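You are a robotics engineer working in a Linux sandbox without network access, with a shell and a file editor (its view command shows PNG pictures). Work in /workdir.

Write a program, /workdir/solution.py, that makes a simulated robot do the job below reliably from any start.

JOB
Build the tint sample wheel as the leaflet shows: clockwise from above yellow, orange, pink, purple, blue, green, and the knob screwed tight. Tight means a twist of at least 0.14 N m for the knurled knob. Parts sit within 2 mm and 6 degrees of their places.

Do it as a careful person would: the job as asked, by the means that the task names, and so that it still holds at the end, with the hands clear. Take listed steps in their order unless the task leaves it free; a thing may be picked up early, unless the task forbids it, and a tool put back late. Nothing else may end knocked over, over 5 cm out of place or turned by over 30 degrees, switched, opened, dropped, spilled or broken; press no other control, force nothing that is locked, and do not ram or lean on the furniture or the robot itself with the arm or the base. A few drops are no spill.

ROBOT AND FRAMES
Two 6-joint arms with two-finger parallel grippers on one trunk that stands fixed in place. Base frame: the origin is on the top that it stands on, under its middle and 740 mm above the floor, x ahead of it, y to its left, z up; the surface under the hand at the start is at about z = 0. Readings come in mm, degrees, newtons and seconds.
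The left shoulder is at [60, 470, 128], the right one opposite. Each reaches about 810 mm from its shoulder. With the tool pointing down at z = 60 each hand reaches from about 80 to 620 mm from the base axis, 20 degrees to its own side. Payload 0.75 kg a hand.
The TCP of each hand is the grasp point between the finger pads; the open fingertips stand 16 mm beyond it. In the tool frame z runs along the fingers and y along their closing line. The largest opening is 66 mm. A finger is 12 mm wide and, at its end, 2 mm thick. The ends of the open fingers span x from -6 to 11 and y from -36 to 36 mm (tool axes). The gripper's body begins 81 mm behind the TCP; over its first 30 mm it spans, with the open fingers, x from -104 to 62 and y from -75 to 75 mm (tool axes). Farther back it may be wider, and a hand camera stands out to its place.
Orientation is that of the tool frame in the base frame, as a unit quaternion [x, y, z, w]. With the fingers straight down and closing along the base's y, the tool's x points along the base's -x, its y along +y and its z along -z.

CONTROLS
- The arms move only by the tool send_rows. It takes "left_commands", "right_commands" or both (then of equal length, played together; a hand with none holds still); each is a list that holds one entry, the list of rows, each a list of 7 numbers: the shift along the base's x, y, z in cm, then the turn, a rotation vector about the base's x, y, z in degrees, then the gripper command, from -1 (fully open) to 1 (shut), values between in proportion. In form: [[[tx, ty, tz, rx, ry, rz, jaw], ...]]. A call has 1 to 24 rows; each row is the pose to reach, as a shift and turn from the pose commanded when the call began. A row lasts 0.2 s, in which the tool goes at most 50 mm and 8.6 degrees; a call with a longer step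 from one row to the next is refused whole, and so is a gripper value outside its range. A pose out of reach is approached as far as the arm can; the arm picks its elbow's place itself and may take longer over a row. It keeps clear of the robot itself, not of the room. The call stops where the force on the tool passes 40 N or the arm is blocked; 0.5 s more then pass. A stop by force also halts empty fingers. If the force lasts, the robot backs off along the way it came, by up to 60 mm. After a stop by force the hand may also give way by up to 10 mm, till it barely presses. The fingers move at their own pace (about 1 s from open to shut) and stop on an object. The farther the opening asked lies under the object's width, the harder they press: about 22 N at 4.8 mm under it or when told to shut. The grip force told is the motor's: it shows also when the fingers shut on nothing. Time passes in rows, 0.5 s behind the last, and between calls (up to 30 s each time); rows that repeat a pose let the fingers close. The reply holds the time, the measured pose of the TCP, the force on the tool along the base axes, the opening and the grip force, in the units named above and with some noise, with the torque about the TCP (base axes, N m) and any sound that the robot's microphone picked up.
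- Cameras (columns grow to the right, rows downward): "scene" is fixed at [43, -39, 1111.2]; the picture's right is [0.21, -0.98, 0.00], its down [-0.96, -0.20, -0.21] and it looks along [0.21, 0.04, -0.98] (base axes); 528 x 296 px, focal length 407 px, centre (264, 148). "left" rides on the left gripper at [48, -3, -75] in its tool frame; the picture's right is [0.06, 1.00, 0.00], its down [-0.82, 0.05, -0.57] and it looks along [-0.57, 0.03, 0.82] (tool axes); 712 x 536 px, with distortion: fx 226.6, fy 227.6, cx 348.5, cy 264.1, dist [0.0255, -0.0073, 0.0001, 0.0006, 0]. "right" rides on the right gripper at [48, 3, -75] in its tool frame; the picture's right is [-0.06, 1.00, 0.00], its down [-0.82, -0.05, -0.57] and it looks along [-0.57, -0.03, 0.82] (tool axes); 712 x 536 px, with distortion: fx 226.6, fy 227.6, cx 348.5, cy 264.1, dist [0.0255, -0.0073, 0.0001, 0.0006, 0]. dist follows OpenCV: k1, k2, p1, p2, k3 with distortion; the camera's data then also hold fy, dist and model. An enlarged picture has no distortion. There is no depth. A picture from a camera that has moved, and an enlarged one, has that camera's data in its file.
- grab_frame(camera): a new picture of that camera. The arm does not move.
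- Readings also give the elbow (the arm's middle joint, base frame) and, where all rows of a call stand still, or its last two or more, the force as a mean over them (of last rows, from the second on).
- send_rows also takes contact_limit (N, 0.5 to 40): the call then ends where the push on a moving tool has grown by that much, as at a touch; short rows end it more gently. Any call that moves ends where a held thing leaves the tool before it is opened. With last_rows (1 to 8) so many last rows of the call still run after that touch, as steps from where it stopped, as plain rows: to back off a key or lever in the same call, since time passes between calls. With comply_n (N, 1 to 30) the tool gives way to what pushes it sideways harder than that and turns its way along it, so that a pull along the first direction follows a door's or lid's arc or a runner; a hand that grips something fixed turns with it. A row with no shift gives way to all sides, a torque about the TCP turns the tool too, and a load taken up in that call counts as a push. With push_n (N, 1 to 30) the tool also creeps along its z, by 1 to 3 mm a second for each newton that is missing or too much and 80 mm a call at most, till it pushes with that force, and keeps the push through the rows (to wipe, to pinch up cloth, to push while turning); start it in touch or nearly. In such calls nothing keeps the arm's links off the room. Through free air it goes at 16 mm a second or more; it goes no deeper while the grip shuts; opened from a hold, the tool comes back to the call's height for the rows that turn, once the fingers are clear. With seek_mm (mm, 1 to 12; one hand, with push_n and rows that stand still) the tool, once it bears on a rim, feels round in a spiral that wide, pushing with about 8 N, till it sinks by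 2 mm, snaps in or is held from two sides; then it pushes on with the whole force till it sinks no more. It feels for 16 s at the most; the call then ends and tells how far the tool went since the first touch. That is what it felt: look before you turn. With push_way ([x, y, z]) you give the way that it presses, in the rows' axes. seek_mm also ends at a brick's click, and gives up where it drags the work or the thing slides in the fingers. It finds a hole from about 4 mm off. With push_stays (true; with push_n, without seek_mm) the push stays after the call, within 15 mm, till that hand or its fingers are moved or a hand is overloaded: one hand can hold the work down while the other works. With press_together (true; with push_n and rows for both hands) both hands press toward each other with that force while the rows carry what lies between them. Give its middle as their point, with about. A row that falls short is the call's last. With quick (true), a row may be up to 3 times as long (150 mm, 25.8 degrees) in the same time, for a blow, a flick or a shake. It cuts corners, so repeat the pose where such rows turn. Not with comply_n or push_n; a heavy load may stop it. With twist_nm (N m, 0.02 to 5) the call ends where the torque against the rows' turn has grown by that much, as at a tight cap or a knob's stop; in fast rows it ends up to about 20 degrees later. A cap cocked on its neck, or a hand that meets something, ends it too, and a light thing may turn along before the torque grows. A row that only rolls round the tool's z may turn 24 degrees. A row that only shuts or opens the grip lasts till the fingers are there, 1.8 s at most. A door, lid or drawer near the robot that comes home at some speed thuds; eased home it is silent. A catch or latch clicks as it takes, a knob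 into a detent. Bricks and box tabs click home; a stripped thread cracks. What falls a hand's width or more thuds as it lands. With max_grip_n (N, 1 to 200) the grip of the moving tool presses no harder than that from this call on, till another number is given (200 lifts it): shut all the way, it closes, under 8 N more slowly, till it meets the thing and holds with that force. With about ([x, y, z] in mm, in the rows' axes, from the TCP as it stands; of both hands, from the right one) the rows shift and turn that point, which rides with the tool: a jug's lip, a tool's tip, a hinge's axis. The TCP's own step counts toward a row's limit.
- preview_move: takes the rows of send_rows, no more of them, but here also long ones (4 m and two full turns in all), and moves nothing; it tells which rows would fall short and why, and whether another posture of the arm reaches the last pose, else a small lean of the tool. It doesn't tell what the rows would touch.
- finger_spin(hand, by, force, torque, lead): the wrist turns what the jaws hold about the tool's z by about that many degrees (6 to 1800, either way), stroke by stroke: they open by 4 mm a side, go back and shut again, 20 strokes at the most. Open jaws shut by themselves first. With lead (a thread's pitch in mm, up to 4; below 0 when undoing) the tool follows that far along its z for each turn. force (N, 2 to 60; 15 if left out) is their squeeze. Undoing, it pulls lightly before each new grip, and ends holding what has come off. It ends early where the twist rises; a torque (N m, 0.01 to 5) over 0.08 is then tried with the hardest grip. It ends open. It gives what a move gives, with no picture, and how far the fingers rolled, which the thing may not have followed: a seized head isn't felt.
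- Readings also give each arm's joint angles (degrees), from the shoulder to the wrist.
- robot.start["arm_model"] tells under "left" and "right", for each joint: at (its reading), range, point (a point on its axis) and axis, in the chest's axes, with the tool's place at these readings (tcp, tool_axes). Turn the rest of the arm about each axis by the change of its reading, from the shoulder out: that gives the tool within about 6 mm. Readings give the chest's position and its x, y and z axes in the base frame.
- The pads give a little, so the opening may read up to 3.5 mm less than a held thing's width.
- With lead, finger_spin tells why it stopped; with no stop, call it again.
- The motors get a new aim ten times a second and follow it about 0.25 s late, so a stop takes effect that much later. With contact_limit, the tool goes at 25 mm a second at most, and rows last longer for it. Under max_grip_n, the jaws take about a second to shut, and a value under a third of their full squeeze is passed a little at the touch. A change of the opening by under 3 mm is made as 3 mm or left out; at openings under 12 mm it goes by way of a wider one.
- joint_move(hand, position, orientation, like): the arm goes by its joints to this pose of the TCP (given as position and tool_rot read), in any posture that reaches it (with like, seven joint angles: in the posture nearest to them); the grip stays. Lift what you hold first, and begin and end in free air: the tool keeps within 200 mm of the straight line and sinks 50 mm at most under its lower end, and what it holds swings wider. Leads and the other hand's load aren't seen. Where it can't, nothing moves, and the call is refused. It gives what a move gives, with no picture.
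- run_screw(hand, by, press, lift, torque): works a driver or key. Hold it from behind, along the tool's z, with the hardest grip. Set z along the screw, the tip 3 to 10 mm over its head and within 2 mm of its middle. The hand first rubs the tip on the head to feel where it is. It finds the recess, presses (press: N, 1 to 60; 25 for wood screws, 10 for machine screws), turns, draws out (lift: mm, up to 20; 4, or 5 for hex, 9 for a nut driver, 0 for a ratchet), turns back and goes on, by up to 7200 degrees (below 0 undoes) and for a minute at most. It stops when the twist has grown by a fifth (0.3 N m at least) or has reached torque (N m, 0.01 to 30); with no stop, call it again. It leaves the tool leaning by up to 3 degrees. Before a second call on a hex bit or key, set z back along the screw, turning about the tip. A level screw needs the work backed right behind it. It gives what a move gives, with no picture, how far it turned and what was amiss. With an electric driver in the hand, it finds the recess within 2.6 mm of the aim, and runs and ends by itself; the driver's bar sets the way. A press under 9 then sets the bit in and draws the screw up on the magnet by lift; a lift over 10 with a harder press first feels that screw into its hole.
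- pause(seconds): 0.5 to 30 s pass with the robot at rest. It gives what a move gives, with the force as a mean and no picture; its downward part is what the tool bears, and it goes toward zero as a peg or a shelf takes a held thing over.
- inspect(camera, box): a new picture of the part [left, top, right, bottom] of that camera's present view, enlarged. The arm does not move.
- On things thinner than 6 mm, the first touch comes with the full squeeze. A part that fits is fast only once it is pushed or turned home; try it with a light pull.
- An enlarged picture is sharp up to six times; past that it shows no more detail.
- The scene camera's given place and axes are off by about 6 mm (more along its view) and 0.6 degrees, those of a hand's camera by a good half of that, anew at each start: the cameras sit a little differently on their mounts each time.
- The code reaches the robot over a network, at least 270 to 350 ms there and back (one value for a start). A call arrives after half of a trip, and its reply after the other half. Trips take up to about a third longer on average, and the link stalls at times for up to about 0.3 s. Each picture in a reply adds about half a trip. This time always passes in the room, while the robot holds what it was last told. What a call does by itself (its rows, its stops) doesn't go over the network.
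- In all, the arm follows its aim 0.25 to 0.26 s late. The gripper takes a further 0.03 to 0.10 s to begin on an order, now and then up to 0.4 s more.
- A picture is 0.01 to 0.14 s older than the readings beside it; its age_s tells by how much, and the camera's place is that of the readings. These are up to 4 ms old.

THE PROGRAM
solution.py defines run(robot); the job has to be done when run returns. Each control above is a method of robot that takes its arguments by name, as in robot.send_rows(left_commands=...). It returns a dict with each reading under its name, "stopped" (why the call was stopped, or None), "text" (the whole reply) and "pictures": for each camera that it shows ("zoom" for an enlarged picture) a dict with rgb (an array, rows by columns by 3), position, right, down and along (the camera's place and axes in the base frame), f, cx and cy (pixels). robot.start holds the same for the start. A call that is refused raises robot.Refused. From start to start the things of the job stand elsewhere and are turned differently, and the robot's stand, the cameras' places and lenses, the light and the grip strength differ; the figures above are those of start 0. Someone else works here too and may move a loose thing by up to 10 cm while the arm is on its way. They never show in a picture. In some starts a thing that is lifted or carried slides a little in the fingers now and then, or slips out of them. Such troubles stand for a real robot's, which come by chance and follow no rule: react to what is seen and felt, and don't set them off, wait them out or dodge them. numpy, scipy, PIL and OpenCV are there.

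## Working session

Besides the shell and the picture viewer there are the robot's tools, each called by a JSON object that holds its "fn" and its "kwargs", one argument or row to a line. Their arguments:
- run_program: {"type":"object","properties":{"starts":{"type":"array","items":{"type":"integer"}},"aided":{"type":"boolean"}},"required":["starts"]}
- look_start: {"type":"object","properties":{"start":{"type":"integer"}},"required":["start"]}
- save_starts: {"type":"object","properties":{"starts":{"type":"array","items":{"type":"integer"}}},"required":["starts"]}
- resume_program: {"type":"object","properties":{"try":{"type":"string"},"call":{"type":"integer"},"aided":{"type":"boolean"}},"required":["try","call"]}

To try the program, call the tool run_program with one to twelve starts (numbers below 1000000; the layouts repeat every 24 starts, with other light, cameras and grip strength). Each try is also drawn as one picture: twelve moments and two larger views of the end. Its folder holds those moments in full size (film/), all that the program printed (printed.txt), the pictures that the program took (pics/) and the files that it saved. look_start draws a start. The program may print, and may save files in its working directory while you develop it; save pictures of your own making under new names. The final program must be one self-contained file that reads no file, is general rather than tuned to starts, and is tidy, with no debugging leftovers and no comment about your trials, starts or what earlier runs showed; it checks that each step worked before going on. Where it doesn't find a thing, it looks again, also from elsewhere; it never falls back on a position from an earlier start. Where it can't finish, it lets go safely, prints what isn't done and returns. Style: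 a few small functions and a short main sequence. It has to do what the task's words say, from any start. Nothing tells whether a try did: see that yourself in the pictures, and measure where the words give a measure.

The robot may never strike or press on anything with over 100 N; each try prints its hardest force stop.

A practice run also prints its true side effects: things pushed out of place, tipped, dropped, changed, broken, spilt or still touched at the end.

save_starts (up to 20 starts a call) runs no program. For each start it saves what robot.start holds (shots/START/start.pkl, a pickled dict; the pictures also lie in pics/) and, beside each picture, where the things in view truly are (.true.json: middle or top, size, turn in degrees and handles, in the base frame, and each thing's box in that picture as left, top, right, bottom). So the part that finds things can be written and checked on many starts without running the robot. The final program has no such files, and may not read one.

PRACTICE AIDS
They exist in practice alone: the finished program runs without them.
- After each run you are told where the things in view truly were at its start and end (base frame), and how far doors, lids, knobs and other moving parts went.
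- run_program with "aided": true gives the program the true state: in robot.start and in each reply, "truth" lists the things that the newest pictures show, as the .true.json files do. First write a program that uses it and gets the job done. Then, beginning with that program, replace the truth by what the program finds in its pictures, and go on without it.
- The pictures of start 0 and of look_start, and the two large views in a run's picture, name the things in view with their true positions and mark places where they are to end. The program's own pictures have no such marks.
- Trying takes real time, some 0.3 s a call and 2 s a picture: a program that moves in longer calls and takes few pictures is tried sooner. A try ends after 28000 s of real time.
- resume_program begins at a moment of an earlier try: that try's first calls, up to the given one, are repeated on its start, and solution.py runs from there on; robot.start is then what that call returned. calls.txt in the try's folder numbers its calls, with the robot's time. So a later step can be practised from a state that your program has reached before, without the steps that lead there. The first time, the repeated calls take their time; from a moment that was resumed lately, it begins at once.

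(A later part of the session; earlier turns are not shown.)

```bash
cd /workdir; cat src/a_geometry.py src/b_parts.py src/c_view.py
```

```text
import itertools

import cv2
import numpy as np
from numpy.linalg import inv
from scipy.optimize import least_squares
from scipy.spatial.transform import Rotation

UP = np.array([0.0, 0.0, 1.0])
CHANCE = np.random.default_rng(0)  # varies the choices, so that a second attempt differs from the first


class Trouble(Exception):
    """A step did not work out."""


# ---------------------------------------------------------------- geometry
# A pose is a 4 x 4 matrix; lengths are in mm and angles in degrees.

def frame(shift=(0, 0, 0), turn=(0, 0, 0)):
    pose = np.eye(4)
    pose[:3, :3] = cv2.Rodrigues(np.radians(np.asarray(turn, float)))[0]
    pose[:3, 3] = shift
    return pose


def from_axes(origin, axes):
    return frame(origin, Rotation.from_matrix(np.transpose(axes)).as_rotvec(degrees=True))


def gap(start, end):
    """Shift and turn from one pose to another, along the base axes."""
    turn = cv2.Rodrigues(end[:3, :3] @ start[:3, :3].T)[0].ravel()
    return np.concatenate([end[:3, 3] - start[:3, 3], np.degrees(turn)])


def moved(pose, shift=(0, 0, 0), turn=(0, 0, 0)):
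    """The pose shifted along the base axes and turned about its own origin."""
    return at(frame(turn=turn) @ pose, pose[:3, 3] + shift)


def at(pose, point):
    pose = pose.copy()
    pose[:3, 3] = point
    return pose


def apply(pose, points):
    return np.asarray(points, float) @ pose[:3, :3].T + pose[:3, 3]


def norm(vectors):
    return np.linalg.norm(vectors, axis=-1)


def angle(a, b):
    return np.degrees(np.arctan2(norm(np.cross(a, b)), np.dot(a, b)))


def swing(a, b):
    """The shortest turn that takes direction a to direction b."""
    axis = np.cross(a, b)
    return axis / max(norm(axis), 1e-9) * angle(a, b)


def compass(degrees):
    rad = np.radians(degrees)
    return np.stack([np.cos(rad), np.sin(rad), 0 * rad], -1)


def bearing(vector):
    return np.degrees(np.arctan2(vector[1], vector[0]))


def pointing(point, yaw, lean=0):
    """Fingers down at a point, the camera looking towards yaw, the fingers leaning that way."""
    return frame(point, (0, 0, yaw)) @ frame(turn=(0, 180 - lean, 0))


# ---------------------------------------------------------------- the parts

class Part:
    """A round part: a stack of cylinders (radius, from, to) along z, its underside at z = 0.

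    It is gripped by its top cylinder, the fingertips reaching down to z = floor. On the stand its
    underside is at the height seat. pose is where it was last seen.
    """

    def __init__(self, name, tiers, bore, floor=None, seat=None, shade=None, hue=None, holes=()):
        self.name, self.tiers, self.floor, self.seat = name, tiers, floor, seat
        self.shade, self.hue, self.holes = shade, hue, holes
        self.radius = max(tier[0] for tier in tiers)
        self.width, self.height = 2 * tiers[-1][0], tiers[-1][2]
        self.rims = [(0, 0, z, r) for r, *ends in tiers for z in ends] + list(holes)
        self.rims += [(0, 0, z, bore) for z in (tiers[0][1], self.height) if bore]
        self.pose = None

    def middle(self, pose=None):
        return apply(self.pose if pose is None else pose, [0, 0, min(self.height / 2, 11)])

    def lowest(self, pose):
        """The height of its lowest point."""
        return min(apply(pose, rim[:3])[2] - rim[3] * norm(pose[:2, 2]) for rim in self.rims)

    def covers(self, eye, points):
        """Which points the part hides from the eye; all in the part's frame."""
        ray = eye - points
        rise = np.where(abs(ray[:, 2]) < 1e-6, 1e-6, ray[:, 2])
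        nearest = -(points[:, :2] * ray[:, :2]).sum(1) / ((ray[:, :2] ** 2).sum(1) + 1e-9)
        hidden = np.zeros(len(points), bool)
        for radius, low, high in self.tiers:
            ends = (np.array([[low + 0.03], [high - 0.03]]) - points[:, 2]) / rise
            enter, leave = np.maximum(ends.min(0), 0), np.minimum(ends.max(0), 1)
            closest = points + ray * np.clip(nearest, enter, leave)[:, None]
            hidden |= (enter < leave) & (norm(closest[:, :2]) < radius - 0.03)
        return hidden

    def outline(self, eye):
        """Points on the edges seen from the eye, and the edges' directions there."""
        points, ways = [], []
        for *centre, radius in self.rims:
            around = np.linspace(0, 360, int(12 + 2.5 * radius), endpoint=False)
            points.append(centre + radius * compass(around))
            ways.append(compass(around + 90))
        for radius, low, high in self.tiers:
            if norm(eye[:2]) > 2 * radius:
                spread = np.degrees(np.arccos(radius / norm(eye[:2])))
                heights = np.arange(low + 2, high - 1, 2.5 * norm(eye) / norm(eye[:2]))
                for side in (-spread, spread):
                    points.append(radius * compass(bearing(eye) + side) + heights[:, None] * UP)
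                    ways.append(np.tile(UP, (len(heights), 1)))
        points, ways = np.vstack(points), np.vstack(ways)
        seen = ~self.covers(eye, points)
        return points[seen], ways[seen]


class Stand:
    """The foot together with the parts that sit on it, turned as the wheel is."""

    def __init__(self):
        self.places, self.pose, self.home = {FOOT: np.zeros(3)}, None, None

    @property
    def holes(self):
        return WHEEL in self.places

    def covers(self, eye, points, but=None):
        hidden = np.zeros(len(points), bool)
        for part, place in self.places.items():
            if part is not but:
                hidden |= part.covers(eye - place, points - place)
        return hidden

    def outline(self, eye):
        found = []
        for part, place in self.places.items():
            points, ways = part.outline(eye - place)
            seen = ~self.covers(eye, points + place, but=part)
            found.append((points[seen] + place, ways[seen]))
        return map(np.vstack, zip(*found))


class Fingertips:
    """The edges at the ends of the open fingers, in the tool's frame."""
    holes = ()
    EDGES = np.array([[(-2, 33.2, 15.5), (8, 33.2, 15.5)], [(-2, 33.2, 15.5), (-4.2, 33.2, 8)],
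                      [(7.9, 34.7, 15.8), (11, 38.3, 3)]])

    def outline(self, eye):
        starts, ends = np.vstack([self.EDGES, self.EDGES * [1, -1, 1]]).swapaxes(0, 1)
        return np.linspace(starts, ends, 12)[1:-1].reshape(-1, 3), np.tile(ends - starts, (10, 1))


POST_TOP = 90
HOLES = 64 * compass(np.arange(0, -360, -60))  # clockwise from above
FOOT = Part("foot", [(55, 0, 10), (4, 14, 88)], 0, seat=0, shade=0.35)
SLEEVE = Part("spacer sleeve", [(11.9, 0, 22)], 5.4, floor=7, seat=14, shade=0.3)
WHEEL = Part("lens wheel", [(91.9, 0.9, 5), (14.9, 5, 17.7)], 4.3, floor=7, seat=36, shade=1.0,
             holes=[(x, y, 5, 18.9) for x, y, _ in HOLES])
LENSES = [Part(colour + " lens", [(17.6, 0, 5), (21.25, 5, 17)], 15.3, floor=7.5, seat=36, hue=hue)
          for colour, hue in dict(yellow=46, orange=20, pink=349, purple=272, blue=218, green=125).items()]
KEEPER = Part("keeper disc", [(47.75, 0.2, 3.1), (13, 3.1, 15.9)], 4.4, floor=5.5, seat=54, shade=0.35)
WASHER = Part("nylon washer", [(10.95, 0.2, 4.9)], 5.25, floor=0.8, seat=70, shade=1.0)
KNOB = Part("knurled knob", [(8.5, 0, 5), (13.75, 5, 15)], 4.3, floor=5, seat=82.4, shade=0.6)  # where its thread starts
PARTS = [FOOT, SLEEVE, WHEEL, *LENSES, KEEPER, WASHER, KNOB]
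STAND = Stand()


# ---------------------------------------------------------------- pictures

class View:
    """An enlarged hand-camera picture, with the camera's place in the room."""

    def __init__(self, picture, pose, screen, hiding=()):
        self.rgb, self.pose, self.screen, self.hiding = picture["rgb"], pose, screen, hiding
        self.focal = picture["f"]
        self.centre = np.array([picture["cx"], picture["cy"]]) - 0.5
        self.size = np.array(self.rgb.shape[1::-1])
        self.tone = cv2.GaussianBlur(np.sqrt(self.rgb.astype(np.float32) * 255 + 2000), (0, 0), 1.0)

    def pixels(self, points):
        local = apply(inv(self.pose), points)
        return self.focal * local[..., :2] / np.maximum(local[..., 2:], 1) + self.centre

    def scale(self, point):
        """Pixels to the millimetre at a point."""
        return self.focal / norm(point - self.pose[:3, 3])

    def shows(self, points):
        pixels = self.pixels(points)
        seen = ((pixels > 3) & (pixels < self.size - 4)).all(-1)
        for thing in self.hiding:
            eye, local = (apply(inv(thing.pose), each) for each in (self.pose[:3, 3], points.reshape(-1, 3)))
            seen &= ~thing.covers(eye, local).reshape(seen.shape)
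        return seen & ~self.screen(points) if self.screen else seen

    def outline(self, part, pose):
        """The part's visible edge points (its own frame) and their normals in the picture."""
        points, ways = part.outline(apply(inv(pose), self.pose[:3, 3]))
        seen = self.shows(apply(pose, points))
        points, ways = points[seen], ways[seen]
        along = self.pixels(apply(pose, points + 0.01 * ways)) - self.pixels(apply(pose, points))
        return points, along[:, ::-1] * [1, -1] / (norm(along)[:, None] + 1e-12)

    def edges(self, pixels, normals, reach):
        """The best edge within reach of each pixel along its normal, and that edge's strength."""
        steps = np.arange(-np.ceil(reach) - 2, np.ceil(reach) + 2.1, 0.5)
        tones = sample(self.tone, pixels[:, None] + normals[:, None] * steps[:, None])
        slope = norm(tones[:, 2:] - tones[:, :-2])
        before, here, after = slope[:, :-2], slope[:, 1:-1], slope[:, 2:]
        merit = here ** 0.7 * ((here >= before) & (here > after)) * np.exp(-(steps[2:-2] / reach) ** 2)
        rows, best = np.arange(len(pixels)), merit.argmax(1)
        a, b, c = before[rows, best], here[rows, best], after[rows, best]
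        offset = steps[2:-2][best] + np.clip(0.25 * (a - c) / np.minimum(a - 2 * b + c, -1e-6), -0.5, 0.5)
        return pixels + normals * offset[:, None], b * (merit[rows, best] > 0)


def sample(image, pixels):
    pixels = pixels.astype(np.float32)
    return cv2.remap(image, pixels[..., 0], pixels[..., 1], cv2.INTER_LINEAR, borderMode=cv2.BORDER_REPLICATE)


def edge_field(view, shrink):
    """How near each pixel of the shrunken picture is to an edge, in one layer for each of eight directions."""
    dx, dy = (cv2.Sobel(view.tone, cv2.CV_32F, *way) / 8 for way in ((1, 0), (0, 1)))
    doubled = np.dstack([(dx * dx - dy * dy).sum(2), (2 * dx * dy).sum(2)])
    doubled /= (dx * dx + dy * dy).sum(2)[..., None] + 16
    layers = [cv2.resize(np.maximum(doubled @ way, 0) ** 2, None, fx=shrink, fy=shrink, interpolation=cv2.INTER_AREA)
              for way in np.float32(compass(np.arange(0, 360, 45))[:, :2])]
    return np.sqrt(cv2.GaussianBlur(np.dstack(layers), (0, 0), 0.8))


def sweep(view, part, guesses, reach):
    """Slide each guessed pose sideways within reach; give the best matches, best first."""
    step = max(1.0, reach / 16)
    shrink = min(1.0, 1.2 / step / view.scale(guesses[0][:3, 3]))
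    field = np.pad(edge_field(view, shrink), ((1, 1), (1, 1), (0, 0)))
    grid = np.mgrid[-reach:reach + 0.1:step, -reach:reach + 0.1:step, 0:1].reshape(3, -1).T
    matches = []
    for guess in guesses:
        points, normals = (each[::2] for each in view.outline(part, guess))
        if len(points) > 10:
            pixels = (view.pixels(apply(guess, points) + grid[:, None]) + 0.5) * shrink + 1
            column, row = np.clip(pixels, 0, np.array(field.shape[1::-1]) - 1).astype(int).T
            layer = np.rint(bearing(normals.T) / 22.5).astype(int) % 8
            score = field[row, column, layer[:, None]].sum(0) / len(points) ** 0.5
            matches.append((score.max(), moved(guess, grid[score.argmax()])))
    return [pose for _, pose in sorted(matches, key=lambda match: -match[0])]


def refine(view, part, pose, firm=0.05):
    """Fit the part's edges to the picture. Gives the pose, the share of edges found and those edges.

    firm tells how strongly the pose's freedoms (three shifts, three turns) keep to the first guess.
    """
    guess, scale = pose, view.scale(pose[:3, 3])
    firm = np.ones(6) * firm + [0, 0, 0, 0, 0, 0 if part.holes else 1000]
    for reach in (3.0, 2.5, 1.8, 1.2, 0.8, 0.5, 0.4):
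        reach = max(2.0, reach * scale)
        points, normals = view.outline(part, pose)
        if len(points) < 20:
            return pose, 0.0, None
        found, strength = view.edges(view.pixels(apply(pose, points)), normals, reach)
        weight = strength ** 2 / (strength ** 2 + 25)
        for _ in range(3):
            nudged = [pose] + [pose @ frame(*step.reshape(2, 3)) for step in 0.01 * np.eye(6)]
            misses = np.array([((view.pixels(apply(p, points)) - found) * normals).sum(1) for p in nudged])
            trust = weight / np.sqrt(1 + (3 * misses[0] / reach) ** 2)
            system = np.vstack([(misses[1:] - misses[0]).T * 100 * trust[:, None], np.diag(firm)])
            strayed = gap(np.eye(4), inv(guess) @ pose)
            change = np.linalg.lstsq(system, -np.r_[misses[0] * trust, firm * strayed], rcond=None)[0]
            pose = pose @ frame(change[:3], change[3:])
    good = (abs(misses[0]) < max(0.9, 0.27 * scale)) & (strength > 2.5)
    return pose, good.mean(), (points[good], normals[good], found[good])


def locate(view, part, guesses, reach, test=lambda pose: True, firm=0.05):
    """The best fit of the part near any of the guessed poses, of those that pass the test."""
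    fits = [refine(view, part, pose, firm) for pose in sweep(view, part, guesses, reach)[:7]]
    fits = [fit for fit in fits if fit[2] and test(fit[0])]
    return max(fits, key=lambda fit: fit[1] * len(fit[2][0]) ** 0.5, default=(None, 0.0, None))


def clutter_map(view, part=None):
    """Marks the pixels near sharp edges, other than those of the part."""
    dx, dy = (cv2.Sobel(view.tone, cv2.CV_32F, *way) / 8 for way in ((1, 0), (0, 1)))
    marks = np.float32(np.hypot(norm(dx), norm(dy)) > 4)
    if part:
        points = apply(part.pose, view.outline(part, part.pose)[0])
        hull = cv2.convexHull(np.int32(view.pixels(points)))
        cv2.fillConvexPoly(marks, hull, 0)
        cv2.polylines(marks, [hull], True, 0, int(4 * view.scale(part.middle())))
    return cv2.dilate(marks, np.ones((9, 9)))
```

```bash
cd /workdir; cat src/d_arm.py src/e_calibrate.py src/f_plan.py
```

```text
# ---------------------------------------------------------------- the arms

JOINTS = [0, 1, 3, 4, 5, 6]
SLACK = np.array([0.3, 0.6, 0.3, 0.2, 0.15, 0.3])  # how far friction keeps each joint behind its aim


class Arm:
    """An arm with its hand and camera. Its poses are the readings put right by self.errors."""

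    def __init__(self, robot, hand):
        self.robot, self.hand, self.side = robot, hand, 1 if hand == "left" else -1
        model, chest = robot.start["arm_model"][hand], np.array(robot.start["chest position"])
        self.zero, self.limits, self.axes, self.pivots = (
            np.array(model[key], float)[JOINTS] for key in ("at", "range", "axis", "point"))
        self.axes /= norm(self.axes)[:, None]
        self.pivots += chest
        self.shoulder = self.pivots[1]
        self.home = from_axes(model["tcp"] + chest, model["tool_axes"])
        self.errors = np.zeros(15)  # of the six joints, the camera's mount (6) and the base (height, two tilts)
        self.shift = np.zeros(3)  # makes both arms agree on where the foot is
        self.lag, self.jaw, self.overviews = np.zeros(6), -1.0, []
        self.held, self.load = None, None  # the part in the fingers, and its pose in the tool's frame
        self.lean = 20 if hand == "left" else 0
        self.read(robot.start)
        self.aim = self.chain(self.joints)[0]  # the commanded pose
        self.lens = robot.start["pictures"][hand]
        self.mount = inv(self.chain(self.joints)[0]) @ camera_pose(self.lens)

    def read(self, reply):
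        joints = np.array(reply[self.hand + "_joint angles"])[JOINTS]
        pose, slope = self.chain(joints)
        self.joints = joints + np.linalg.pinv(slope[:3]) @ (reply[self.hand + "_position"] - pose[:3, 3])
        self.width = reply[self.hand + "_width"]
        return reply

    def chain(self, joints):
        """The pose that the motors would report at these joint angles, and its Jacobian."""
        pose, axes, pivots = np.eye(4), [], []
        for axis, pivot, turn in zip(self.axes, self.pivots, joints - self.zero):
            axes.append(pose[:3, :3] @ axis)
            pivots.append(apply(pose, pivot))
            link = frame(turn=axis * turn)
            pose = pose @ at(link, pivot - apply(link, pivot))
        pose = pose @ self.home
        return pose, np.hstack([np.radians(np.cross(axes, pose[:3, 3] - pivots)), axes]).T

    def elbow_room(self, joints):
        """How much farther the elbow may swing outwards, where a wall may stand."""
        first, second = (frame(turn=turn) for turn in self.axes[:2] * (joints - self.zero)[:2, None])
        return 75 - self.side * apply(first @ second, self.pivots[2] - self.shoulder)[1]

    def solve(self, goal, joints):
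        for _ in range(25):
            pose, slope = self.chain(joints)
            miss = gap(pose, goal)
            if abs(miss).max() < 0.005:
                break
            change = np.linalg.solve(slope.T @ slope + 0.002 * np.eye(6), slope.T @ miss)
            joints = joints + change / max(1, abs(change).max() / 25)
        return joints

    @property
    def base(self):
        place = self.shoulder + self.shift + self.errors[12] * UP
        return frame(place, [*self.errors[13:15], 0]) @ frame(-self.shoulder)

    @property
    def eye(self):
        """The camera's pose in the tool's frame."""
        return moved(self.mount, self.errors[6:9], self.errors[9:12])

    @property
    def tool(self):
        return self.tool_at(self.joints)

    def tool_at(self, joints):
        return self.base @ self.chain(joints + self.errors[:6])[0]

    def joints_for(self, pose, near=None):
        """Joint angles for a pose, elbow up and wrist bent down unless others are near; None if out of reach."""
        goal = inv(self.base) @ pose
        if near is None:
            way = bearing(apply(pose, [0, 0, -200]) - self.shoulder)
            roll = (bearing(pose[:3, 1]) - 90 - way + 180) % 360 - 180
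            near = np.array([-self.side * way, 0, 95, 0, 80, self.side * roll])
        joints = self.solve(goal, near + self.errors[:6])
        if abs(gap(self.chain(joints)[0], goal)).max() < 0.05:
            return joints - self.errors[:6]

    def send(self, steps):
        """Send shifts and turns from the commanded pose, and keep track of that pose."""
        rows = [[*(step[:3] / 10).tolist(), *step[3:].tolist(), self.jaw] for step in steps]
        reply = self.read(self.robot.send_rows(**{self.hand + "_commands": [rows]}))
        if reply["stopped"]:
            self.aim, self.lag = self.chain(self.joints)[0], np.zeros(6)
            raise Trouble(reply["stopped"])
        self.aim = moved(self.aim, steps[-1][:3], steps[-1][3:])
        return reply

    def take_aim(self):
        """Command the present pose outright, so that the commanded pose is known exactly."""
        self.aim = self.chain(self.joints)[0]
        self.read(self.robot.joint_move(
            hand=self.hand, position=self.aim[:3, 3].tolist(), like=np.insert(self.joints, 2, 0).tolist(),
            orientation=Rotation.from_matrix(self.aim[:3, :3]).as_quat().tolist()))

    def roll(self, to):
        """Turn the last joint alone to a clockwise angle; give the torque with which it ends."""
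        turn = to + self.side * self.joints[5]
        for _ in range(legs := int(abs(turn) / 170) + 1):
            turns = np.linspace(0, turn / legs, int(abs(turn) / legs / 18) + 2)[1:]
            reply = self.send([np.r_[0, 0, 0, each * self.aim[:3, 2]] for each in turns])
        return -self.aim[:3, 2] @ reply[self.hand + "_moment"]

    def follow(self, path):
        """Move through a list of joint angles, making up for the friction where a joint turns back."""
        start, first, lag = self.chain(self.joints + self.lag)[0], self.joints, self.lag
        rows = []
        for before, joints in zip([first, *path], path):
            way = np.sign(joints - before) * (abs(joints - before) > 0.004)
            lag = np.where(way != 0, way * np.maximum(way * lag, 0.5 * SLACK), lag)
            rows.append(gap(start, self.chain(joints + lag)[0]))
        self.send(rows)
        slid = (abs(self.joints - first) > 0.15) & (np.sign(self.joints - first) == np.sign(lag))
        self.lag = np.where(slid, np.sign(lag) * SLACK, np.clip(lag + path[-1] - self.joints, -SLACK, SLACK))

    def route(self, pose, pace):
        """Joint angles along a straight line to the pose, easing in and out."""
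        start, first, last = self.tool, self.joints, self.joints_for(pose)
        if last is None:
            raise Trouble("a pose is out of reach")
        length = max(norm(gap(start, pose)[:3]) / pace, abs(last - first).max() / 6, norm(gap(start, pose)[3:]) / 6)
        for count in range(int(1.4 * length) + 1, 200, 3):
            path = []
            for share in 0.5 - 0.5 * np.cos(np.linspace(0, np.pi, count + 1)[1:]):
                blend = first + share * (last - first)
                joints = self.joints_for(at(self.tool_at(blend), start[:3, 3] + share * gap(start, pose)[:3]), blend)
                path.append(blend if joints is None else joints)
            poses = [start] + [self.tool_at(joints) for joints in path]
            if all(norm(step[:3]) < 38 and norm(step[3:]) < 6.5 for step in map(gap, poses, poses[1:])):
                return path
        raise Trouble("there is no smooth way to a pose")

    def go(self, pose, pace=35):
        path = self.route(pose, pace)
        if min(map(self.elbow_room, path)) < min(0, self.elbow_room(self.joints) - 2):
            raise Trouble("there is no room for the elbow")
        for leg in np.array_split(path + path[-1:], len(path) // 22 + 1):
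            self.follow(leg)

    def bend(self, joints, tip, point):
        """Joint angles that bring a tip of the tool to a point without the two stickiest joints."""
        slope = np.linalg.pinv(self.chain(joints)[1][:3, 2:5], 0.03)
        for _ in range(4):
            joints = joints + np.r_[0, 0, slope @ (point - apply(self.tool_at(joints), tip)), 0]
        return joints

    def nudge(self, tip, point):
        joints = self.bend(self.joints, tip, point)
        self.follow([(self.joints + joints) / 2, joints, joints])

    def centre(self, tip, point):
        """Bring a tip of the tool to a point close by."""
        for _ in range(8):
            miss = apply(self.tool, tip) - point
            if norm(miss * [1, 1, 0.5]) < 0.7:
                break
            self.nudge(tip, point)

    def lower(self, goal, tip, height):
        """Come down the last bit of height in steps that keep a tip in line; give the height left over."""
        point, pressed = apply(goal, tip), []
        self.go(self.tool_at(self.bend(self.joints_for(goal), tip, point + height * UP)))
        for _ in range(14):
            *aside, left = apply(self.tool, tip) - point
            if left < 0.7 or len(pressed) == 4:
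                break
            step = min(left, 1.5 if pressed or norm(aside) > 0.9 else 3)
            self.nudge(tip, point + (left - step) * UP)
            sunk = left - (apply(self.tool, tip) - point)[2]
            pressed = pressed + [step] if sunk < 0.4 else []
        return (apply(self.tool, tip) - point)[2]

    def open_to(self, width):
        self.jaw = float(np.clip(1 - width / 33, -1, 1))
        self.follow([self.joints] * 2)

    def look(self, point, radius, *hiding):
        """An enlarged picture of what lies within a radius of a point, behind the things that hide some of it."""
        local = apply(inv(self.tool @ self.eye), point + radius * np.vstack([np.eye(3), -np.eye(3)]) * [1, 1, 0.5])
        size = np.array(self.lens["rgb"].shape[1::-1])
        pixels = self.lens["f"] * local[:, :2] / np.maximum(local[:, 2:], 20) + [self.lens["cx"], self.lens["cy"]]
        half = np.minimum(max((np.ptp(pixels, axis=0) / size).max() * 1.1, 1 / 6), 1) * size / 2
        middle = np.clip((pixels.min(0) + pixels.max(0)) / 2, half, size - half)
        box = [int(value) for value in (*(middle - half), *(middle + half))]
        picture = self.robot.inspect(camera=self.hand, box=box)["pictures"]["zoom"]
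        joints = self.solve(camera_pose(picture) @ inv(self.mount), self.joints)
        view = View(picture, self.tool_at(joints) @ self.eye, self.screen(), hiding)
        view.joints = joints
        return view

    def screen(self):
        """A test for points that the fingers hide from the camera as the hand stands now."""
        into_tool, eye, half = inv(self.tool), self.eye[:3, 3], self.width / 2

        def hidden(points):
            ray = apply(into_tool, points) - eye
            share = (np.sign(ray[..., 1]) * half - eye[1]) / (ray[..., 1] + 1e-9)
            x, back = eye[0] + share * ray[..., 0], 17 - eye[2] - share * ray[..., 2]
            return (share < 1) & (back > 0) & (x < 10 + 0.42 * back) & (x > -4 - 0.3 * back)
        return hidden


def camera_pose(picture):
    return from_axes(picture["position"], [picture["right"], picture["down"], picture["along"]])


# ---------------------------------------------------------------- calibration

def vantage(point, distance, turned):
    """The tool pose, turned like the given one, that shows a point clear of the fingers."""
    return at(turned, point - turned[:3, :3] @ [48 - 0.1 * distance, 0, distance - 75])


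def adjust(arm, sightings, fingers, foot):
    """Fit the arm's errors and the foot's place to all edges seen so far; give the place and the mean miss."""
    spread = np.r_[0.01, [2] * 5, [4] * 3, [0.5] * 3, 3, 0.6, 0.6, 30, 30]

    def misses(values):
        arm.errors, result = values[:15], []
        for view, (points, normals, found) in sightings + fingers:
            tool = arm.tool_at(view.joints)
            view.pose = tool @ arm.eye
            points = points + foot + [*values[15:], 0] if len(result) < len(sightings) else apply(tool, points)
            result.append(((view.pixels(points) - found) * normals).sum(1) / view.scale(points[0]))
        return np.concatenate(result)

    values = least_squares(lambda values: np.r_[misses(values) / 0.3, 2 * values / spread], np.r_[arm.errors, 0, 0],
                           loss="soft_l1", x_scale=spread, ftol=1e-4).x
    return foot + [*values[15:], 0], abs(misses(values)).mean()


def calibrate(arm, foot):
    """Work out the arm's errors from pictures of the foot and of its own fingertips; give the foot's place."""
    way, sightings = bearing(foot - arm.shoulder), []
    for distance, aside, lean, roll, spin in [(250, 0, 0, 0, 0), (210, 45, 0, 0, 0), (210, 0, 0, 0, 60),
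                                              (210, 0, 0, 15, 0), (210, 0, 20, 0, 0), (210, -45, 0, 0, 0),
                                              (210, 0, 0, -15, 0), (210, 0, 0, 0, -60), (210, 0, 0, 0, 0)]:
        turned = pointing(foot, way, arm.lean + lean) @ frame(turn=(roll, 0, 0)) @ frame(turn=(0, 0, spin))
        arm.go(vantage(foot + aside * compass(way + 90), distance, turned))
        doubt = 12 if len(sightings) > 2 else 30
        view = arm.look(foot, 55 + doubt)
        guesses = [frame(foot + height * UP) for height in np.arange(-doubt / 2, doubt / 2 + 1, 3)]
        _, support, edges = locate(view, FOOT, guesses, doubt)
        if support > 0.6:
            sightings.append((view, edges))
            foot, _ = adjust(arm, sightings, [], foot)
    if len(sightings) < 7:
        raise Trouble("the foot was not seen often enough")
    view = arm.look(apply(arm.tool, [0, 0, 10]), 48)
    view.screen = None
    _, support, edges = refine(view, Fingertips(), arm.tool, firm=[0.05] * 3 + [3] * 3)
    foot, miss = adjust(arm, sightings, [(view, edges)] if support > 0.5 else [], foot)
    if miss > 0.35:
        raise Trouble("the pictures of the foot disagree")
    return foot
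# ---------------------------------------------------------------- choosing poses

CROSSING = 140  # the height at which a hand carries a part clear of the post
BODY = np.array([(-104, -75, -111), (62, 75, -81)])  # the gripper's body, from corner to corner
HULL = [*itertools.product(*BODY.T), *itertools.product((-45, 45), (-45, 45), [-230])]


def strain(arm, pose):
    """How near a pose comes to the joints' limits and to the room: 0 if easy, over 100 if not to be used."""
    joints = arm.joints_for(pose)
    if joints is None:
        return np.inf
    hull = apply(pose, HULL)
    x, y, z = (hull - STAND.home).T
    floor = z - 20 - 30 * (norm((hull - STAND.pose[:3, 3])[:, :2]) < 130)
    leaflet = np.maximum(160 + 0.36 * z - x, abs(y + 40) - 260)
    uprights = [*np.outer(range(50, 400, 50), UP), apply(STAND.pose, POST_TOP * UP), arm.shoulder]
    uprights = apply(inv(pose), uprights)
    margins = np.r_[joints - arm.limits[:, 0], arm.limits[:, 1] - joints, 2 * (joints[[2, 4]] - [20, 8]),
                    floor, 595 - abs(hull[:, 1]), arm.elbow_room(joints) - 8, leaflet,
                    norm(uprights - np.clip(uprights, *BODY)) - ([20] * 7 + [5, 45])]
    return 100 * np.exp(-margins.min() / 6) + 2 * ((joints[[3, 5]] / 90) ** 2).sum()


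def outward(arm, pose):
    """The shift away from the shoulder that lets the hand rise without the elbow swinging back."""
    offset = (apply(pose, [0, 0, -200]) - arm.shoulder) * [1, 1, 0]
    return offset * max(0, 270 / norm(offset) - 1)


def above(arm, pose):
    """The pose lifted clear of what lies around it."""
    return moved(pose, max(0, (75 if outward(arm, pose).any() else CROSSING) - pose[2, 3]) * UP)


def effort(arm, pose):
    return strain(arm, pose) + strain(arm, above(arm, pose))


def easiest(arm, poses, extra=0):
    costs = np.array([effort(arm, pose) for pose in poses]) + extra
    if not costs.min() < 250:
        raise Trouble("there is no room for the hand")
    return poses[costs.argmin()]


def travel(arm, pose):
    """Up, out, across, in and down."""
    start, end = (moved(each, outward(arm, each) + max(0, CROSSING - each[2, 3]) * UP) for each in (arm.tool, pose))
    for stop in (above(arm, arm.tool), start, end, above(arm, pose), pose):
        if abs(gap(arm.tool, stop)).max() > 8:
            arm.go(stop)


def park(arm):
    travel(arm, pointing((335, 440 * arm.side, 250), 0))


def view_from_above(arm, point, distance, radius, *hiding):
    """Go where a point is seen a little from the side, and take a picture."""
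    way = bearing(point - arm.shoulder)
    turns = list(itertools.product(range(-140, 141, 35), (20, 10, 0)))
    poses = [vantage(point, distance, pointing(point, way + yaw, lean)) for yaw, lean in turns]
    travel(arm, easiest(arm, poses, [abs(lean - 20) + 4 * CHANCE.random() for _, lean in turns]))
    return arm.look(point, radius, *hiding)
```

```bash
cd /workdir; cat src/g_search.py src/h_handle.py src/h_knob.py src/i_main.py; cat dev/log.py
```

```text
# ---------------------------------------------------------------- finding the parts

STATIONS = [[(300, 420), (290, 240), (270, 70)],
            [(380, 470), (350, 310), (230, 170), (330, 120)]]  # x, and y towards the arm's own side


def likeness(part, rgb):
    """How well colours suit a part, from 0 to 1."""
    hue, saturation, value = np.moveaxis(cv2.cvtColor(np.float32(rgb) / 255, cv2.COLOR_RGB2HSV), -1, 0)
    if part.hue is not None:
        return np.exp(-(((hue - part.hue + 180) % 360 - 180) / 18) ** 2) * np.clip(saturation / 0.5, 0, 1) ** 2
    return np.exp(-(saturation / 0.25) ** 2 - ((value - part.shade) / 0.35) ** 2)


def resting(points):
    """The points at about the height at which a loose part would be seen there."""
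    on_wheel = STAND.holes and norm((points - STAND.pose[:3, 3])[..., :2]) < WHEEL.radius
    return points * [1, 1, 0] + np.where(on_wheel, 58, 20)[..., None] * UP


def candidates(view, part):
    """Places in an overview with a closed contour of the part's size and colour, and their scores."""
    step = max(1.0, part.radius / 25)
    grid = resting(np.moveaxis(np.mgrid[20:620:step, -600:600:step, 0:1], 0, -1)[:, :, 0])
    seen, pixels = view.shows(grid), view.pixels(grid)
    dy, dx = (cv2.Sobel(sample(view.tone, pixels), cv2.CV_32F, *way) / 8 for way in ((1, 0), (0, 1)))
    size, rims = int(1.25 * part.radius / step) + 1, []
    for x, y, _ in compass(np.arange(0, 360, 22.5)):
        across, along = norm(dx * x + dy * y), norm(dy * x - dx * y)
        edge = np.where(seen, np.maximum(across - along, 0) / (across + 6), 0.2).astype(np.float32)
        ends = np.rint(size + np.outer([0.8, 1.2], [y, x]) * part.radius / step).astype(int)
        spoke = cv2.line(np.zeros((2 * size + 1,) * 2, np.uint8), *ends.tolist(), 1)
        rims.append(cv2.dilate(edge, spoke, borderType=cv2.BORDER_REPLICATE))
    colour = cv2.blur(likeness(part, sample(view.rgb, pixels)) * seen, (int(1.3 * size),) * 2)
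    score = np.sort(rims, axis=0)[1:10].mean(0) * colour * seen
    peaks = (score == cv2.dilate(score, np.ones((2 * size,) * 2))) & (score > 0.02)
    return list(zip(score[peaks], grid[peaks]))


def overview(arm, x, y):
    point = np.array([x, y * arm.side, 0.0])
    travel(arm, vantage(point, 350, pointing(point, -90 * arm.side)))
    return arm.look(point, 180, *[STAND] * (STAND.pose is not None))


def leads(arm, part):
    """Places to look for a part: where it was last, then what old and ever newer overviews suggest."""
    if part.pose is not None:
        yield part.middle()
    for stations in [None] * bool(arm.overviews) + STATIONS:
        if stations:
            arm.overviews = [overview(arm, x, y) for x, y in stations]
        found = sorted((each for view in arm.overviews for each in candidates(view, part)), key=lambda each: -each[0])
        tried = []
        for score, spot in found:
            if score > 0.4 * found[0][0] and all(norm(spot - other) > 25 for other in tried):
                tried.append(spot)
                yield spot
                if len(tried) == (4 if stations else 2):
                    break


def postures(part, spot):
    """The ways in which a part may be resting at a spot."""
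    tilts = [(0, 0), (180, 0)] + [(tilt, way) for tilt in (12, 24, 35) for way in range(0, 360, 30)]
    tilts += [(90, way) for way in range(0, 360, 12)] * (part.radius < 25)
    turns = [frame(turn=tilt * compass(way)) for tilt, way in tilts]
    turns = [frame(turn=(0, 0, yaw)) for yaw in range(0, 60, 6)] if part.holes else turns
    on_stand = int(norm((spot - STAND.pose[:3, 3])[:2]) < 95)
    return [at(turn, (spot - part.middle(turn)) * [1, 1, 0] + (level - part.lowest(turn)) * UP) for turn in turns
            for level in ([0, 9, 18] + [36, 44, 54, 70] * on_stand if turn[2, 2] > 0.99 else [0] + [44] * on_stand)]


def looks_right(view, part, pose):
    """Whether the face of the part at this pose has the part's colour."""
    face = np.linspace(0.45, 0.9, 6)[:, None, None] * part.width / 2 * compass(np.arange(0, 360, 15)) + part.height * UP
    colours = sample(view.rgb, view.pixels(apply(pose, face)))
    rivals = [likeness(lens, colours).mean() for lens in LENSES if lens is not part]
    return likeness(part, colours).mean() > max(0.1, *rivals)


def find(arm, part):
    """Search for a part and measure its pose; give the picture that shows it."""
    for spot in leads(arm, part):
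        highest = POST_TOP + 5 if norm((spot - STAND.pose[:3, 3])[:2]) < 110 else 26
        try:
            view = view_from_above(arm, spot, 165 + part.radius, part.radius + 30, STAND)
        except Trouble:
            continue
        pose, support, _ = locate(view, part, postures(part, spot), 24,
                                  lambda pose: -5 < part.lowest(pose) < highest and looks_right(view, part, pose))
        if support > 0.6:
            part.pose = pose
            return view
    raise Trouble("it was not found")


def sight_stand(view, reach):
    """Measure the stand anew, if the picture shows it."""
    yaws = range(-24, 25, 6) if STAND.holes else [0]
    pose, support, edges = locate(view, STAND, [STAND.pose @ frame(turn=(0, 0, yaw)) for yaw in yaws], reach,
                                  lambda pose: abs(pose[2, 3]) < 3.5 and pose[2, 2] > 0.998, [0.05] * 3 + [1, 1, 0.05])
    if support < 0.5 or len(edges[0]) < 60:
        return False
    STAND.pose = pose
    return True


def find_stand(arm):
    for reach in (20, 60, 110):
        if sight_stand(view_from_above(arm, apply(STAND.pose, 30 * UP), 240 + reach, 95 + reach), reach):
            return
    raise Trouble("the stand was not found")


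def prepare(arm):
    """Find the foot and calibrate the arm on it."""
    for spot in leads(arm, FOOT):
        try:
            foot = calibrate(arm, spot * [1, 1, 0])
        except Trouble:
            arm.errors = np.zeros(15)
            continue
        if STAND.pose is None:
            FOOT.pose, STAND.home = frame(foot), foot
        if norm(STAND.home - foot) < 25:
            arm.shift = STAND.home - foot
        STAND.pose = frame(foot + arm.shift)
        for view in arm.overviews:
            view.pose = arm.tool_at(view.joints) @ arm.eye
        return
    raise Trouble("the foot was not found")
# ---------------------------------------------------------------- handling the parts

PAD = np.array([2.5, 0, 11])  # the middle of the pads that comes to bear, in the tool's frame
YAWS = range(0, 360, 15)


def place_of(part):
    """Where a part belongs, in the stand's frame."""
    return part.seat * UP + (HOLES[LENSES.index(part)] if part in LENSES else 0)


def ends(part):
    """The part's pose with x along its slope; also end over end, where that makes no difference."""
    if part.holes:
        return [part.pose]
    axis = part.pose[:3, 2]
    poses = [(part.pose[:3, 3], axis), (apply(part.pose, part.height * UP), -axis)][:3 - len(part.tiers)]
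    return [frame(origin, swing(UP, axis) * (np.radians(angle(UP, axis)) * part.radius > 1.5))
            @ frame(turn=(0, 0, bearing(axis))) for origin, axis in poses]


def grip(part, yaw, lean):
    """The tool's pose in the frame of a part that it holds."""
    turned = pointing((0, 0, 0), yaw, lean)
    pad = abs(compass(lean)) @ [5, 5.5, 0]
    return at(turned, (part.floor + pad if abs(lean) <= 90 else part.height - 1 - pad) * UP - apply(turned, PAD))


def seatings(part, load):
    """The tool poses that would put a part, held like this, in its place."""
    return [frame(apply(STAND.pose, place_of(part)), (0, 0, yaw)) @ inv(load) for yaw in YAWS]


def placing_effort(arm, part, load):
    slant = angle(load[:3, 2], -UP)
    if slant > 35:
        return np.inf
    return min(effort(arm, pose) for pose in seatings(part, load)[::2]) + 0.1 * slant


def plan_grasp(arm, part, view, opening):
    """The grasp that best keeps the fingers off other things and lets the hand go on to the stand."""
    clutter, poses, costs = clutter_map(view, part), [], []
    prints = np.mgrid[-6:12, part.width / 2 + 2:opening / 2 + 6, 16:17].reshape(3, -1).T
    prints = np.array([prints, prints * [1, -1, 1]])
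    for lean in (0, 10, -10, 20, -20, 30, -45, 60, 90, -90, 140, -140):
        onward = min(placing_effort(arm, part, inv(grip(part, 0, lean))), 60 + 0.8 * abs(lean))
        for end, yaw in itertools.product(ends(part), YAWS):
            pose = end @ grip(part, yaw, lean)
            tips = apply(pose, [(3, opening / 2, 16), (3, -opening / 2, 16)])
            if pose[2, 2] < -0.69 and tips[:, 2].min() > part.lowest(part.pose) - 1:
                crowded = sample(clutter, view.pixels(apply(pose, prints))).mean()
                poses.append(pose)
                costs.append(onward + 300 * pose[2, 1] ** 2 + 200 * crowded + 3 * CHANCE.random())
    if not poses:
        raise Trouble("there is no way to grip it")
    return easiest(arm, poses, costs)


def pick(arm, part, view):
    opening = min(66, part.width + 18)
    goal = plan_grasp(arm, part, view, opening)
    arm.open_to(opening)
    travel(arm, moved(goal, 40 * UP))
    pose, support, _ = locate(arm.look(part.middle(), part.radius + 12, STAND), part, [part.pose], 8)
    if support < 0.55:
        raise Trouble("it is no longer where it was")
    goal, part.pose = moved(goal, part.middle(pose) - part.middle()), pose
    if arm.lower(goal, PAD, 12) > 3:
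        raise Trouble("the fingers met something")
    arm.open_to(0)
    if not -4.5 < arm.width - part.width < 2.5:
        raise Trouble("the fingers did not close on it")
    arm.held, arm.load = part, inv(arm.tool) @ min(ends(part), key=lambda end: end[:3, 2] @ goal[:3, 2])
    arm.go(above(arm, arm.tool), pace=20)


def measure_load(arm, part):
    """See how the part sits in the fingers."""
    if arm.width < part.width / 2:
        raise Trouble("it slipped from the fingers")
    view = arm.look(part.middle(arm.tool @ arm.load), part.radius + 8)
    guesses = [arm.tool @ frame(PAD + slide * UP, (0, tilt, 0)) @ frame(-PAD) @ arm.load
               for tilt in range(-20, 21, 10) for slide in (-3, 0, 3, 6)]
    part.pose, support, _ = locate(view, part, guesses, 6)
    if support < 0.5:
        raise Trouble("it cannot be made out in the fingers")
    arm.load = inv(arm.tool) @ part.pose


def release(arm, part):
    part.pose, arm.held = arm.tool @ arm.load, None
    arm.open_to(part.width + 10)
    arm.go(above(arm, arm.tool), pace=20)


def set_down(arm, part):
    """Stand the part on a free spot between the robot and the stand; lay it there, if it can't be turned upright."""
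    stand = STAND.pose[:3, 3] * [1, 1, 0]
    spots = stand + 165 * compass(bearing(-stand) + np.arange(-40, 41, 10))
    view = view_from_above(arm, spots[4], 260, 150)
    room = np.mgrid[-1:1:15j, -1:1:15j, 0:1].reshape(3, -1).T * (part.radius + 25)
    crowded = sample(clutter_map(view), view.pixels(spots[:, None] + room)).mean(1)
    spot = spots[(crowded + 0.02 * CHANCE.random(len(spots))).argmin()]
    closing = frame(turn=(0, 0, bearing(inv(arm.load)[:3, 1]) - 90))
    poses, costs = [], []
    for tilt, yaw in itertools.product((0, 8, -8, 16, -16, 90, -90), YAWS):
        turned = frame(turn=(0, 0, yaw)) @ frame(turn=(0, tilt, 0)) @ inv(closing)
        poses.append(at(turned, spot - part.lowest(turned) * UP) @ inv(arm.load))
        costs.append(abs(tilt) + 20 * CHANCE.random())
    goal = easiest(arm, poses, costs)
    travel(arm, moved(goal, 30 * UP))
    arm.lower(goal, arm.load[:3, 3], 14)
    release(arm, part)


def insert(arm, part):
    """Line the part up over its hole or the post and lower it in. Gives the tool's pose with the part seated."""
    mouth, depth = (part.seat + 5, 3.8) if part in LENSES else (POST_TOP, 6)
    for _ in range(4):
        travel(arm, moved(easiest(arm, seatings(part, arm.load)), (mouth + 24 - part.seat) * UP))
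        measure_load(arm, part)
        if placing_effort(arm, part, arm.load) > 150:
            raise Trouble("it has turned in the fingers")
        view = arm.look(apply(STAND.pose, 30 * UP), 100 if STAND.holes else 65, part)
        if not sight_stand(view, 8) and part is not WHEEL:
            raise Trouble("the stand is no longer where it was")
        level = moved(part.pose, turn=swing(part.pose[:3, 2], STAND.pose[:3, 2]))
        entry, seat = (at(level, apply(STAND.pose, place_of(part) + rise * UP)) @ inv(arm.load)
                       for rise in (mouth - depth - part.seat, 0))
        if arm.lower(entry, arm.load[:3, 3], depth + 7) < depth - 2:
            return seat
    raise Trouble("it does not go in")


def put_in_place(arm, part):
    seat = insert(arm, part)
    if part not in (*LENSES, KNOB):
        arm.go(seat, pace=10)
    release(arm, part)
    STAND.places[part] = place_of(part)


def is_seated(arm, part):
    """Look whether a part that was put on the stand sits where it belongs."""
    if STAND.places.pop(part, None) is None:
        return False
    if part is WHEEL:
        STAND.pose = STAND.pose @ frame(turn=(0, 0, (bearing(inv(STAND.pose)[:3, :3] @ part.pose[:3, 0]) + 30) % 60 - 30))
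    STAND.places[part] = place_of(part)
    found = sight_stand(view_from_above(arm, apply(STAND.pose, 35 * UP), 225, 100 if STAND.holes else 65), 10)
    seat = STAND.pose @ frame(STAND.places.pop(part))
    view = arm.look(part.middle(seat), part.radius + 10, STAND)
    pose, support, _ = locate(view, part, [seat], 3, lambda pose: looks_right(view, part, pose))
    if found and support > 0.5 and norm(part.middle(pose) - part.middle(seat)) < 2.2 \
            and np.radians(angle(pose[:3, 2], seat[:3, 2])) * part.radius < 1.6:
        STAND.places[part] = place_of(part)
    return part in STAND.places


def fit(arm, part):
    """Fetch a part and put it on, until it is seen to sit in its place. Tells whether it had to be touched."""
    for turn in range(6):
        if is_seated(arm, part):
            return turn > 0
        pick(arm, part, find(arm, part))
        if placing_effort(arm, part, arm.load) < 120:
            put_in_place(arm, part)
        else:
            measure_load(arm, part)
            set_down(arm, part)
    raise Trouble("it does not stay in its place")
# ---------------------------------------------------------------- screwing the knob down

TIGHT = 0.14  # N m
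SCREWED_DOWN = 75.3  # the height of the knob's underside when it bears on the washer
STROKE = 160  # the wrist turns from -STROKE to STROKE
PINCH = np.array([1.2, 0, 8])  # where the middle of the knurled rim is held, in the tool's frame
RIM = 10 * UP  # that middle, in the knob's frame


def sight_knob(arm, reach):
    """Measure the knob on the post; give how far it still has to go down."""
    guesses = [STAND.pose @ frame(height * UP) for height in np.linspace(SCREWED_DOWN, KNOB.seat, 5)]
    pose, support, _ = locate(arm.look(apply(guesses[2], RIM), KNOB.radius + 4 + reach), KNOB, guesses, reach)
    if support < 0.6:
        raise Trouble("it cannot be made out on the post")
    KNOB.pose, STAND.pose = pose, at(STAND.pose, [*pose[:2, 3], STAND.pose[2, 3]])
    return pose[2, 3] - STAND.pose[2, 3] - SCREWED_DOWN


def take_hold(arm):
    arm.centre(PINCH, apply(KNOB.pose, RIM))
    arm.open_to(0)
    if abs(arm.width - KNOB.width) > 3:
        raise Trouble("the fingers did not close on it")


def quick_stroke(arm):
    take_hold(arm)
    arm.nudge(PINCH, apply(arm.tool, PINCH) - 1.5 * UP)
    arm.roll(STROKE)


def feeling_stroke(arm):
    """Turn in small steps, and a few more once the knob resists. Tells whether it bore the twist asked for."""
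    angles = np.arange(5 - STROKE, STROKE + 1, 5)
    friction = np.mean([arm.roll(each) for each in angles[:8]])
    take_hold(arm)
    twists = [0, 0]
    for each in angles[8:]:
        twists.append(arm.roll(each) - friction)
        means = np.convolve(twists, np.ones(3) / 3, "valid")
        if (means[:-5] > 0.7 * TIGHT).any():
            return means.max() > TIGHT
    return False


def screw_down(arm, knob):
    """Screw the knob down stroke by stroke, until it is felt to be tight and seen to be down."""
    STAND.places.pop(knob, None)
    upright = pointing((0, 0, 0), bearing(STAND.pose[:3, 3] - arm.shoulder))
    travel(arm, at(upright, apply(STAND.pose, 145 * UP)))
    arm.open_to(52)
    arm.take_aim()
    sight_knob(arm, 16)
    arm.lower(at(upright, apply(knob.pose, RIM) - apply(upright, PINCH)), PINCH, 14)
    tight = False
    for _ in range(16):
        arm.open_to(52)
        arm.roll(-STROKE)
        to_go = sight_knob(arm, 7)
        if tight and to_go < 1.3:
            STAND.places[knob] = SCREWED_DOWN * UP
            return arm.go(above(arm, arm.tool), pace=20)
        tight = quick_stroke(arm) if to_go > 2 else feeling_stroke(arm)
    raise Trouble("it does not get tight")
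# ---------------------------------------------------------------- the job

def back_off(arm):
    """Put down whatever the hand holds, and raise it."""
    if arm.held and arm.width > 8:
        set_down(arm, arm.held)
    elif arm.held:
        arm.held.pose = frame(resting(arm.tool[:3, 3]) - arm.held.middle(np.eye(4)))
        arm.held, arm.overviews = None, []
    if arm.jaw > 0.9:
        arm.open_to(arm.width + 16)
    travel(arm, above(arm, arm.tool))


def carry_out(step, part, arm, other):
    """Do a step, starting afresh after each mishap; the other arm gets a turn, too."""
    for attempt, (worker, idler) in enumerate([(arm, other)] * 4 + [(other, arm), (arm, other)] * 2):
        try:
            if attempt:
                back_off(idler)
                back_off(worker)
            park(idler)
            if attempt:
                find_stand(worker)
            return step(worker, part) or attempt > 0
        except (Trouble, arm.robot.Refused) as trouble:
            print(f"{part.name}: {trouble}")
    raise Trouble(f"the {part.name} could not be fitted")


def build(left, right):
    park(left)
    prepare(right)
    park(right)
    prepare(left)
    for part in (SLEEVE, WHEEL):
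        carry_out(fit, part, left, right)
    for _ in range(4):
        if not any([carry_out(fit, lens, right, left) for lens in LENSES]):
            break
    else:
        raise Trouble("the lenses do not stay in their holes")
    for part in (KEEPER, WASHER, KNOB):
        carry_out(fit, part, right, left)
    carry_out(screw_down, KNOB, right, left)
    park(right)


def run(robot):
    left, right = Arm(robot, "left"), Arm(robot, "right")
    try:
        build(left, right)
    except (Trouble, robot.Refused) as trouble:
        missing = [part.name for part in PARTS if part not in STAND.places]
        print(f"Stopped: {trouble}. Not fitted: {', '.join(missing)}.")
        for arm in (left, right):
            try:
                back_off(arm)
            except (Trouble, robot.Refused):
                arm.open_to(66)
import pickle,traceback,time as _time
np.set_printoptions(precision=2,suppress=True,linewidth=200)
LOG=open('log.txt','w')
N=[0];T=[0];D=[];TRUTH={};LAST=[None];TAG=['']
def log(*a): print(f'[{N[0]}]',*a,file=LOG,flush=True)
class Spy:
    def __init__(s,r): s.r=r
    def __getattr__(s,k):
        f=getattr(s.r,k)
        if k in('start','Refused'): return f
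        def g(**kw):
            r=LAST[0]=f(**kw);N[0]+=1
            for t in r.get('truth') or []: TRUTH[t['name']]=t
            if r.get('stopped'): log('STOPPED',k,r['stopped'],r['right_elbow'],r['right_position'],r['left_position'])
            elif k not in('send_rows','inspect','grab_frame'): log(k)
            elif k=='send_rows' and any(w in r['text'] for w in('sound','heard','thud','click','short')): log('TEXT',[l for l in r['text'].splitlines() if not l.startswith(('left_','right_','chest','t:'))])
            return r
        return g
def short(x):
    if isinstance(x,(Part,)): return x.name
    if isinstance(x,Arm): return x.hand
    if isinstance(x,Stand): return 'STAND'
    if isinstance(x,np.ndarray) and x.shape==(4,4): return f'<{x[:3,3]} z{x[:3,2]}>'
    if isinstance(x,(View,)): return 'view'
    if isinstance(x,(float,np.floating)): return f'{x:.2f}'
    if isinstance(x,(list,tuple)): return f'[{len(x)}]'
    return str(x)[:60]
def wrap(name):
    f=globals()[name]
    def g(*a,**k):
        TAG.append(name);log('>',name,*map(short,a))
        try: r=f(*a,**k)
        except Exception as e: log('!',name,repr(e));raise
        finally: TAG.pop()
        if r is not None and not isinstance(r,View): log('<',name,short(r))
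        return r
    globals()[name]=g
for _n in 'prepare calibrate find find_stand pick plan_grasp measure_load set_down insert is_seated back_off fit release screw_down sight_knob quick_stroke feeling_stroke'.split():
    if _n in globals(): wrap(_n)
_locate=locate
def locate(view,part,guesses,reach,*a,**k):
    r=_locate(view,part,guesses,reach,*a,**k)
    if TAG[-1]!='calibrate' or r[1]<0.7:
        g=guesses[len(guesses)//2]
        log('   locate',short(part),f'sup {r[1]:.2f} n {len(r[2][0]) if r[2] else 0}',short(r[0]),'' if r[0] is None or len(guesses)>25 else f'd {gap(g,r[0])}')
        im=view.rgb.copy()
        if r[0] is not None:
            for u in view.pixels(apply(r[0],view.outline(part,r[0])[0])): cv2.circle(im,tuple(int(x) for x in u.round()),1,(255,0,0),-1)
        cv2.imwrite(f'v{N[0]:03d}_{TAG[-1]}.jpg',im[...,::-1],[1,85])
        D.append(dict(n=N[0],tag=TAG[-1],part=short(part),jpg=cv2.imencode('.jpg',view.rgb,[1,97])[1],f=view.focal,c=view.centre,cam=view.pose,tool=getattr(view,'tool',None),width=getattr(view,'width',66),guesses=guesses,reach=reach,out=r[0],
            stand=(STAND.pose,{p.name:v for p,v in STAND.places.items()}),hiding=[(short(h),h.pose) for h in view.hiding]))
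    return r
_look=Arm.look
def look(s,*a):
    v=_look(s,*a);v.tool=s.tool;v.width=s.width;return v
Arm.look=look
_adj=adjust
def adjust(arm,s,f,foot):
    o=_adj(arm,s,f,foot)
    if f: log('   adjust',len(s),len(f),arm.errors,o)
    return o
_lower=Arm.lower;_follow=Arm.follow;TIP=[None]
def lower(s,goal,tip,*a,**k):
    TIP[0]=(tip,apply(goal,tip),goal)
    try: r=_lower(s,goal,tip,*a,**k)
    finally: TIP[0]=None
    log('   lower ->',short(r),'tilt',gap(goal,s.tool)[3:],'joints',s.joints.round(0));return r
def follow(s,path,*a,**k):
    r=_follow(s,path,*a,**k)
    if TIP[0]: log('      ',apply(s.tool,TIP[0][0])-TIP[0][1],'F',np.array(LAST[0][s.hand+'_force']))
    return r
Arm.lower=lower;Arm.follow=follow
_open=Arm.open_to
def open_to(s,w):
    _open(s,w);log('   open_to',short(float(w)),'->',s.width)
Arm.open_to=open_to
_roll=Arm.roll;TW=[]
def roll(s,to):
    r=_roll(s,to);TW.append(round(float(r),2))
    if abs(to)==STROKE or TAG[-1]!='feeling_stroke': log('   roll',to,'tcp',s.tool[:3,3],'tilt',s.tool[:2,2],TW);TW.clear()
    return r
Arm.roll=roll
_centre=Arm.centre
def centre(s,tip,p):
    _centre(s,tip,p);log('   centre',apply(s.tool,tip)-p)
Arm.centre=centre
_co=carry_out
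def carry_out(step,part,arm,other):
    import copy
    def dump(a):
        d={k:v for k,v in vars(a).items() if k not in('robot','overviews','held','lens')};d['held']=a.held and a.held.name;return d
    pickle.dump(dict(arms={a.hand:dump(a) for a in(arm,other)},poses={p.name:p.pose for p in PARTS},stand=(STAND.pose,STAND.home,{p.name:v for p,v in STAND.places.items()})),open(f'state_{N[0]:03d}_{part.name.split()[0]}.pkl','wb'))
    return _co(step,part,arm,other)
_run=run
def run(robot):
    try: _run(Spy(robot))
    except Exception: log(traceback.format_exc());print(traceback.format_exc()[-400:])
    pickle.dump(D,open('d.pkl','wb'))
    print('calls',N[0],'cpu',round(_time.process_time()))
```

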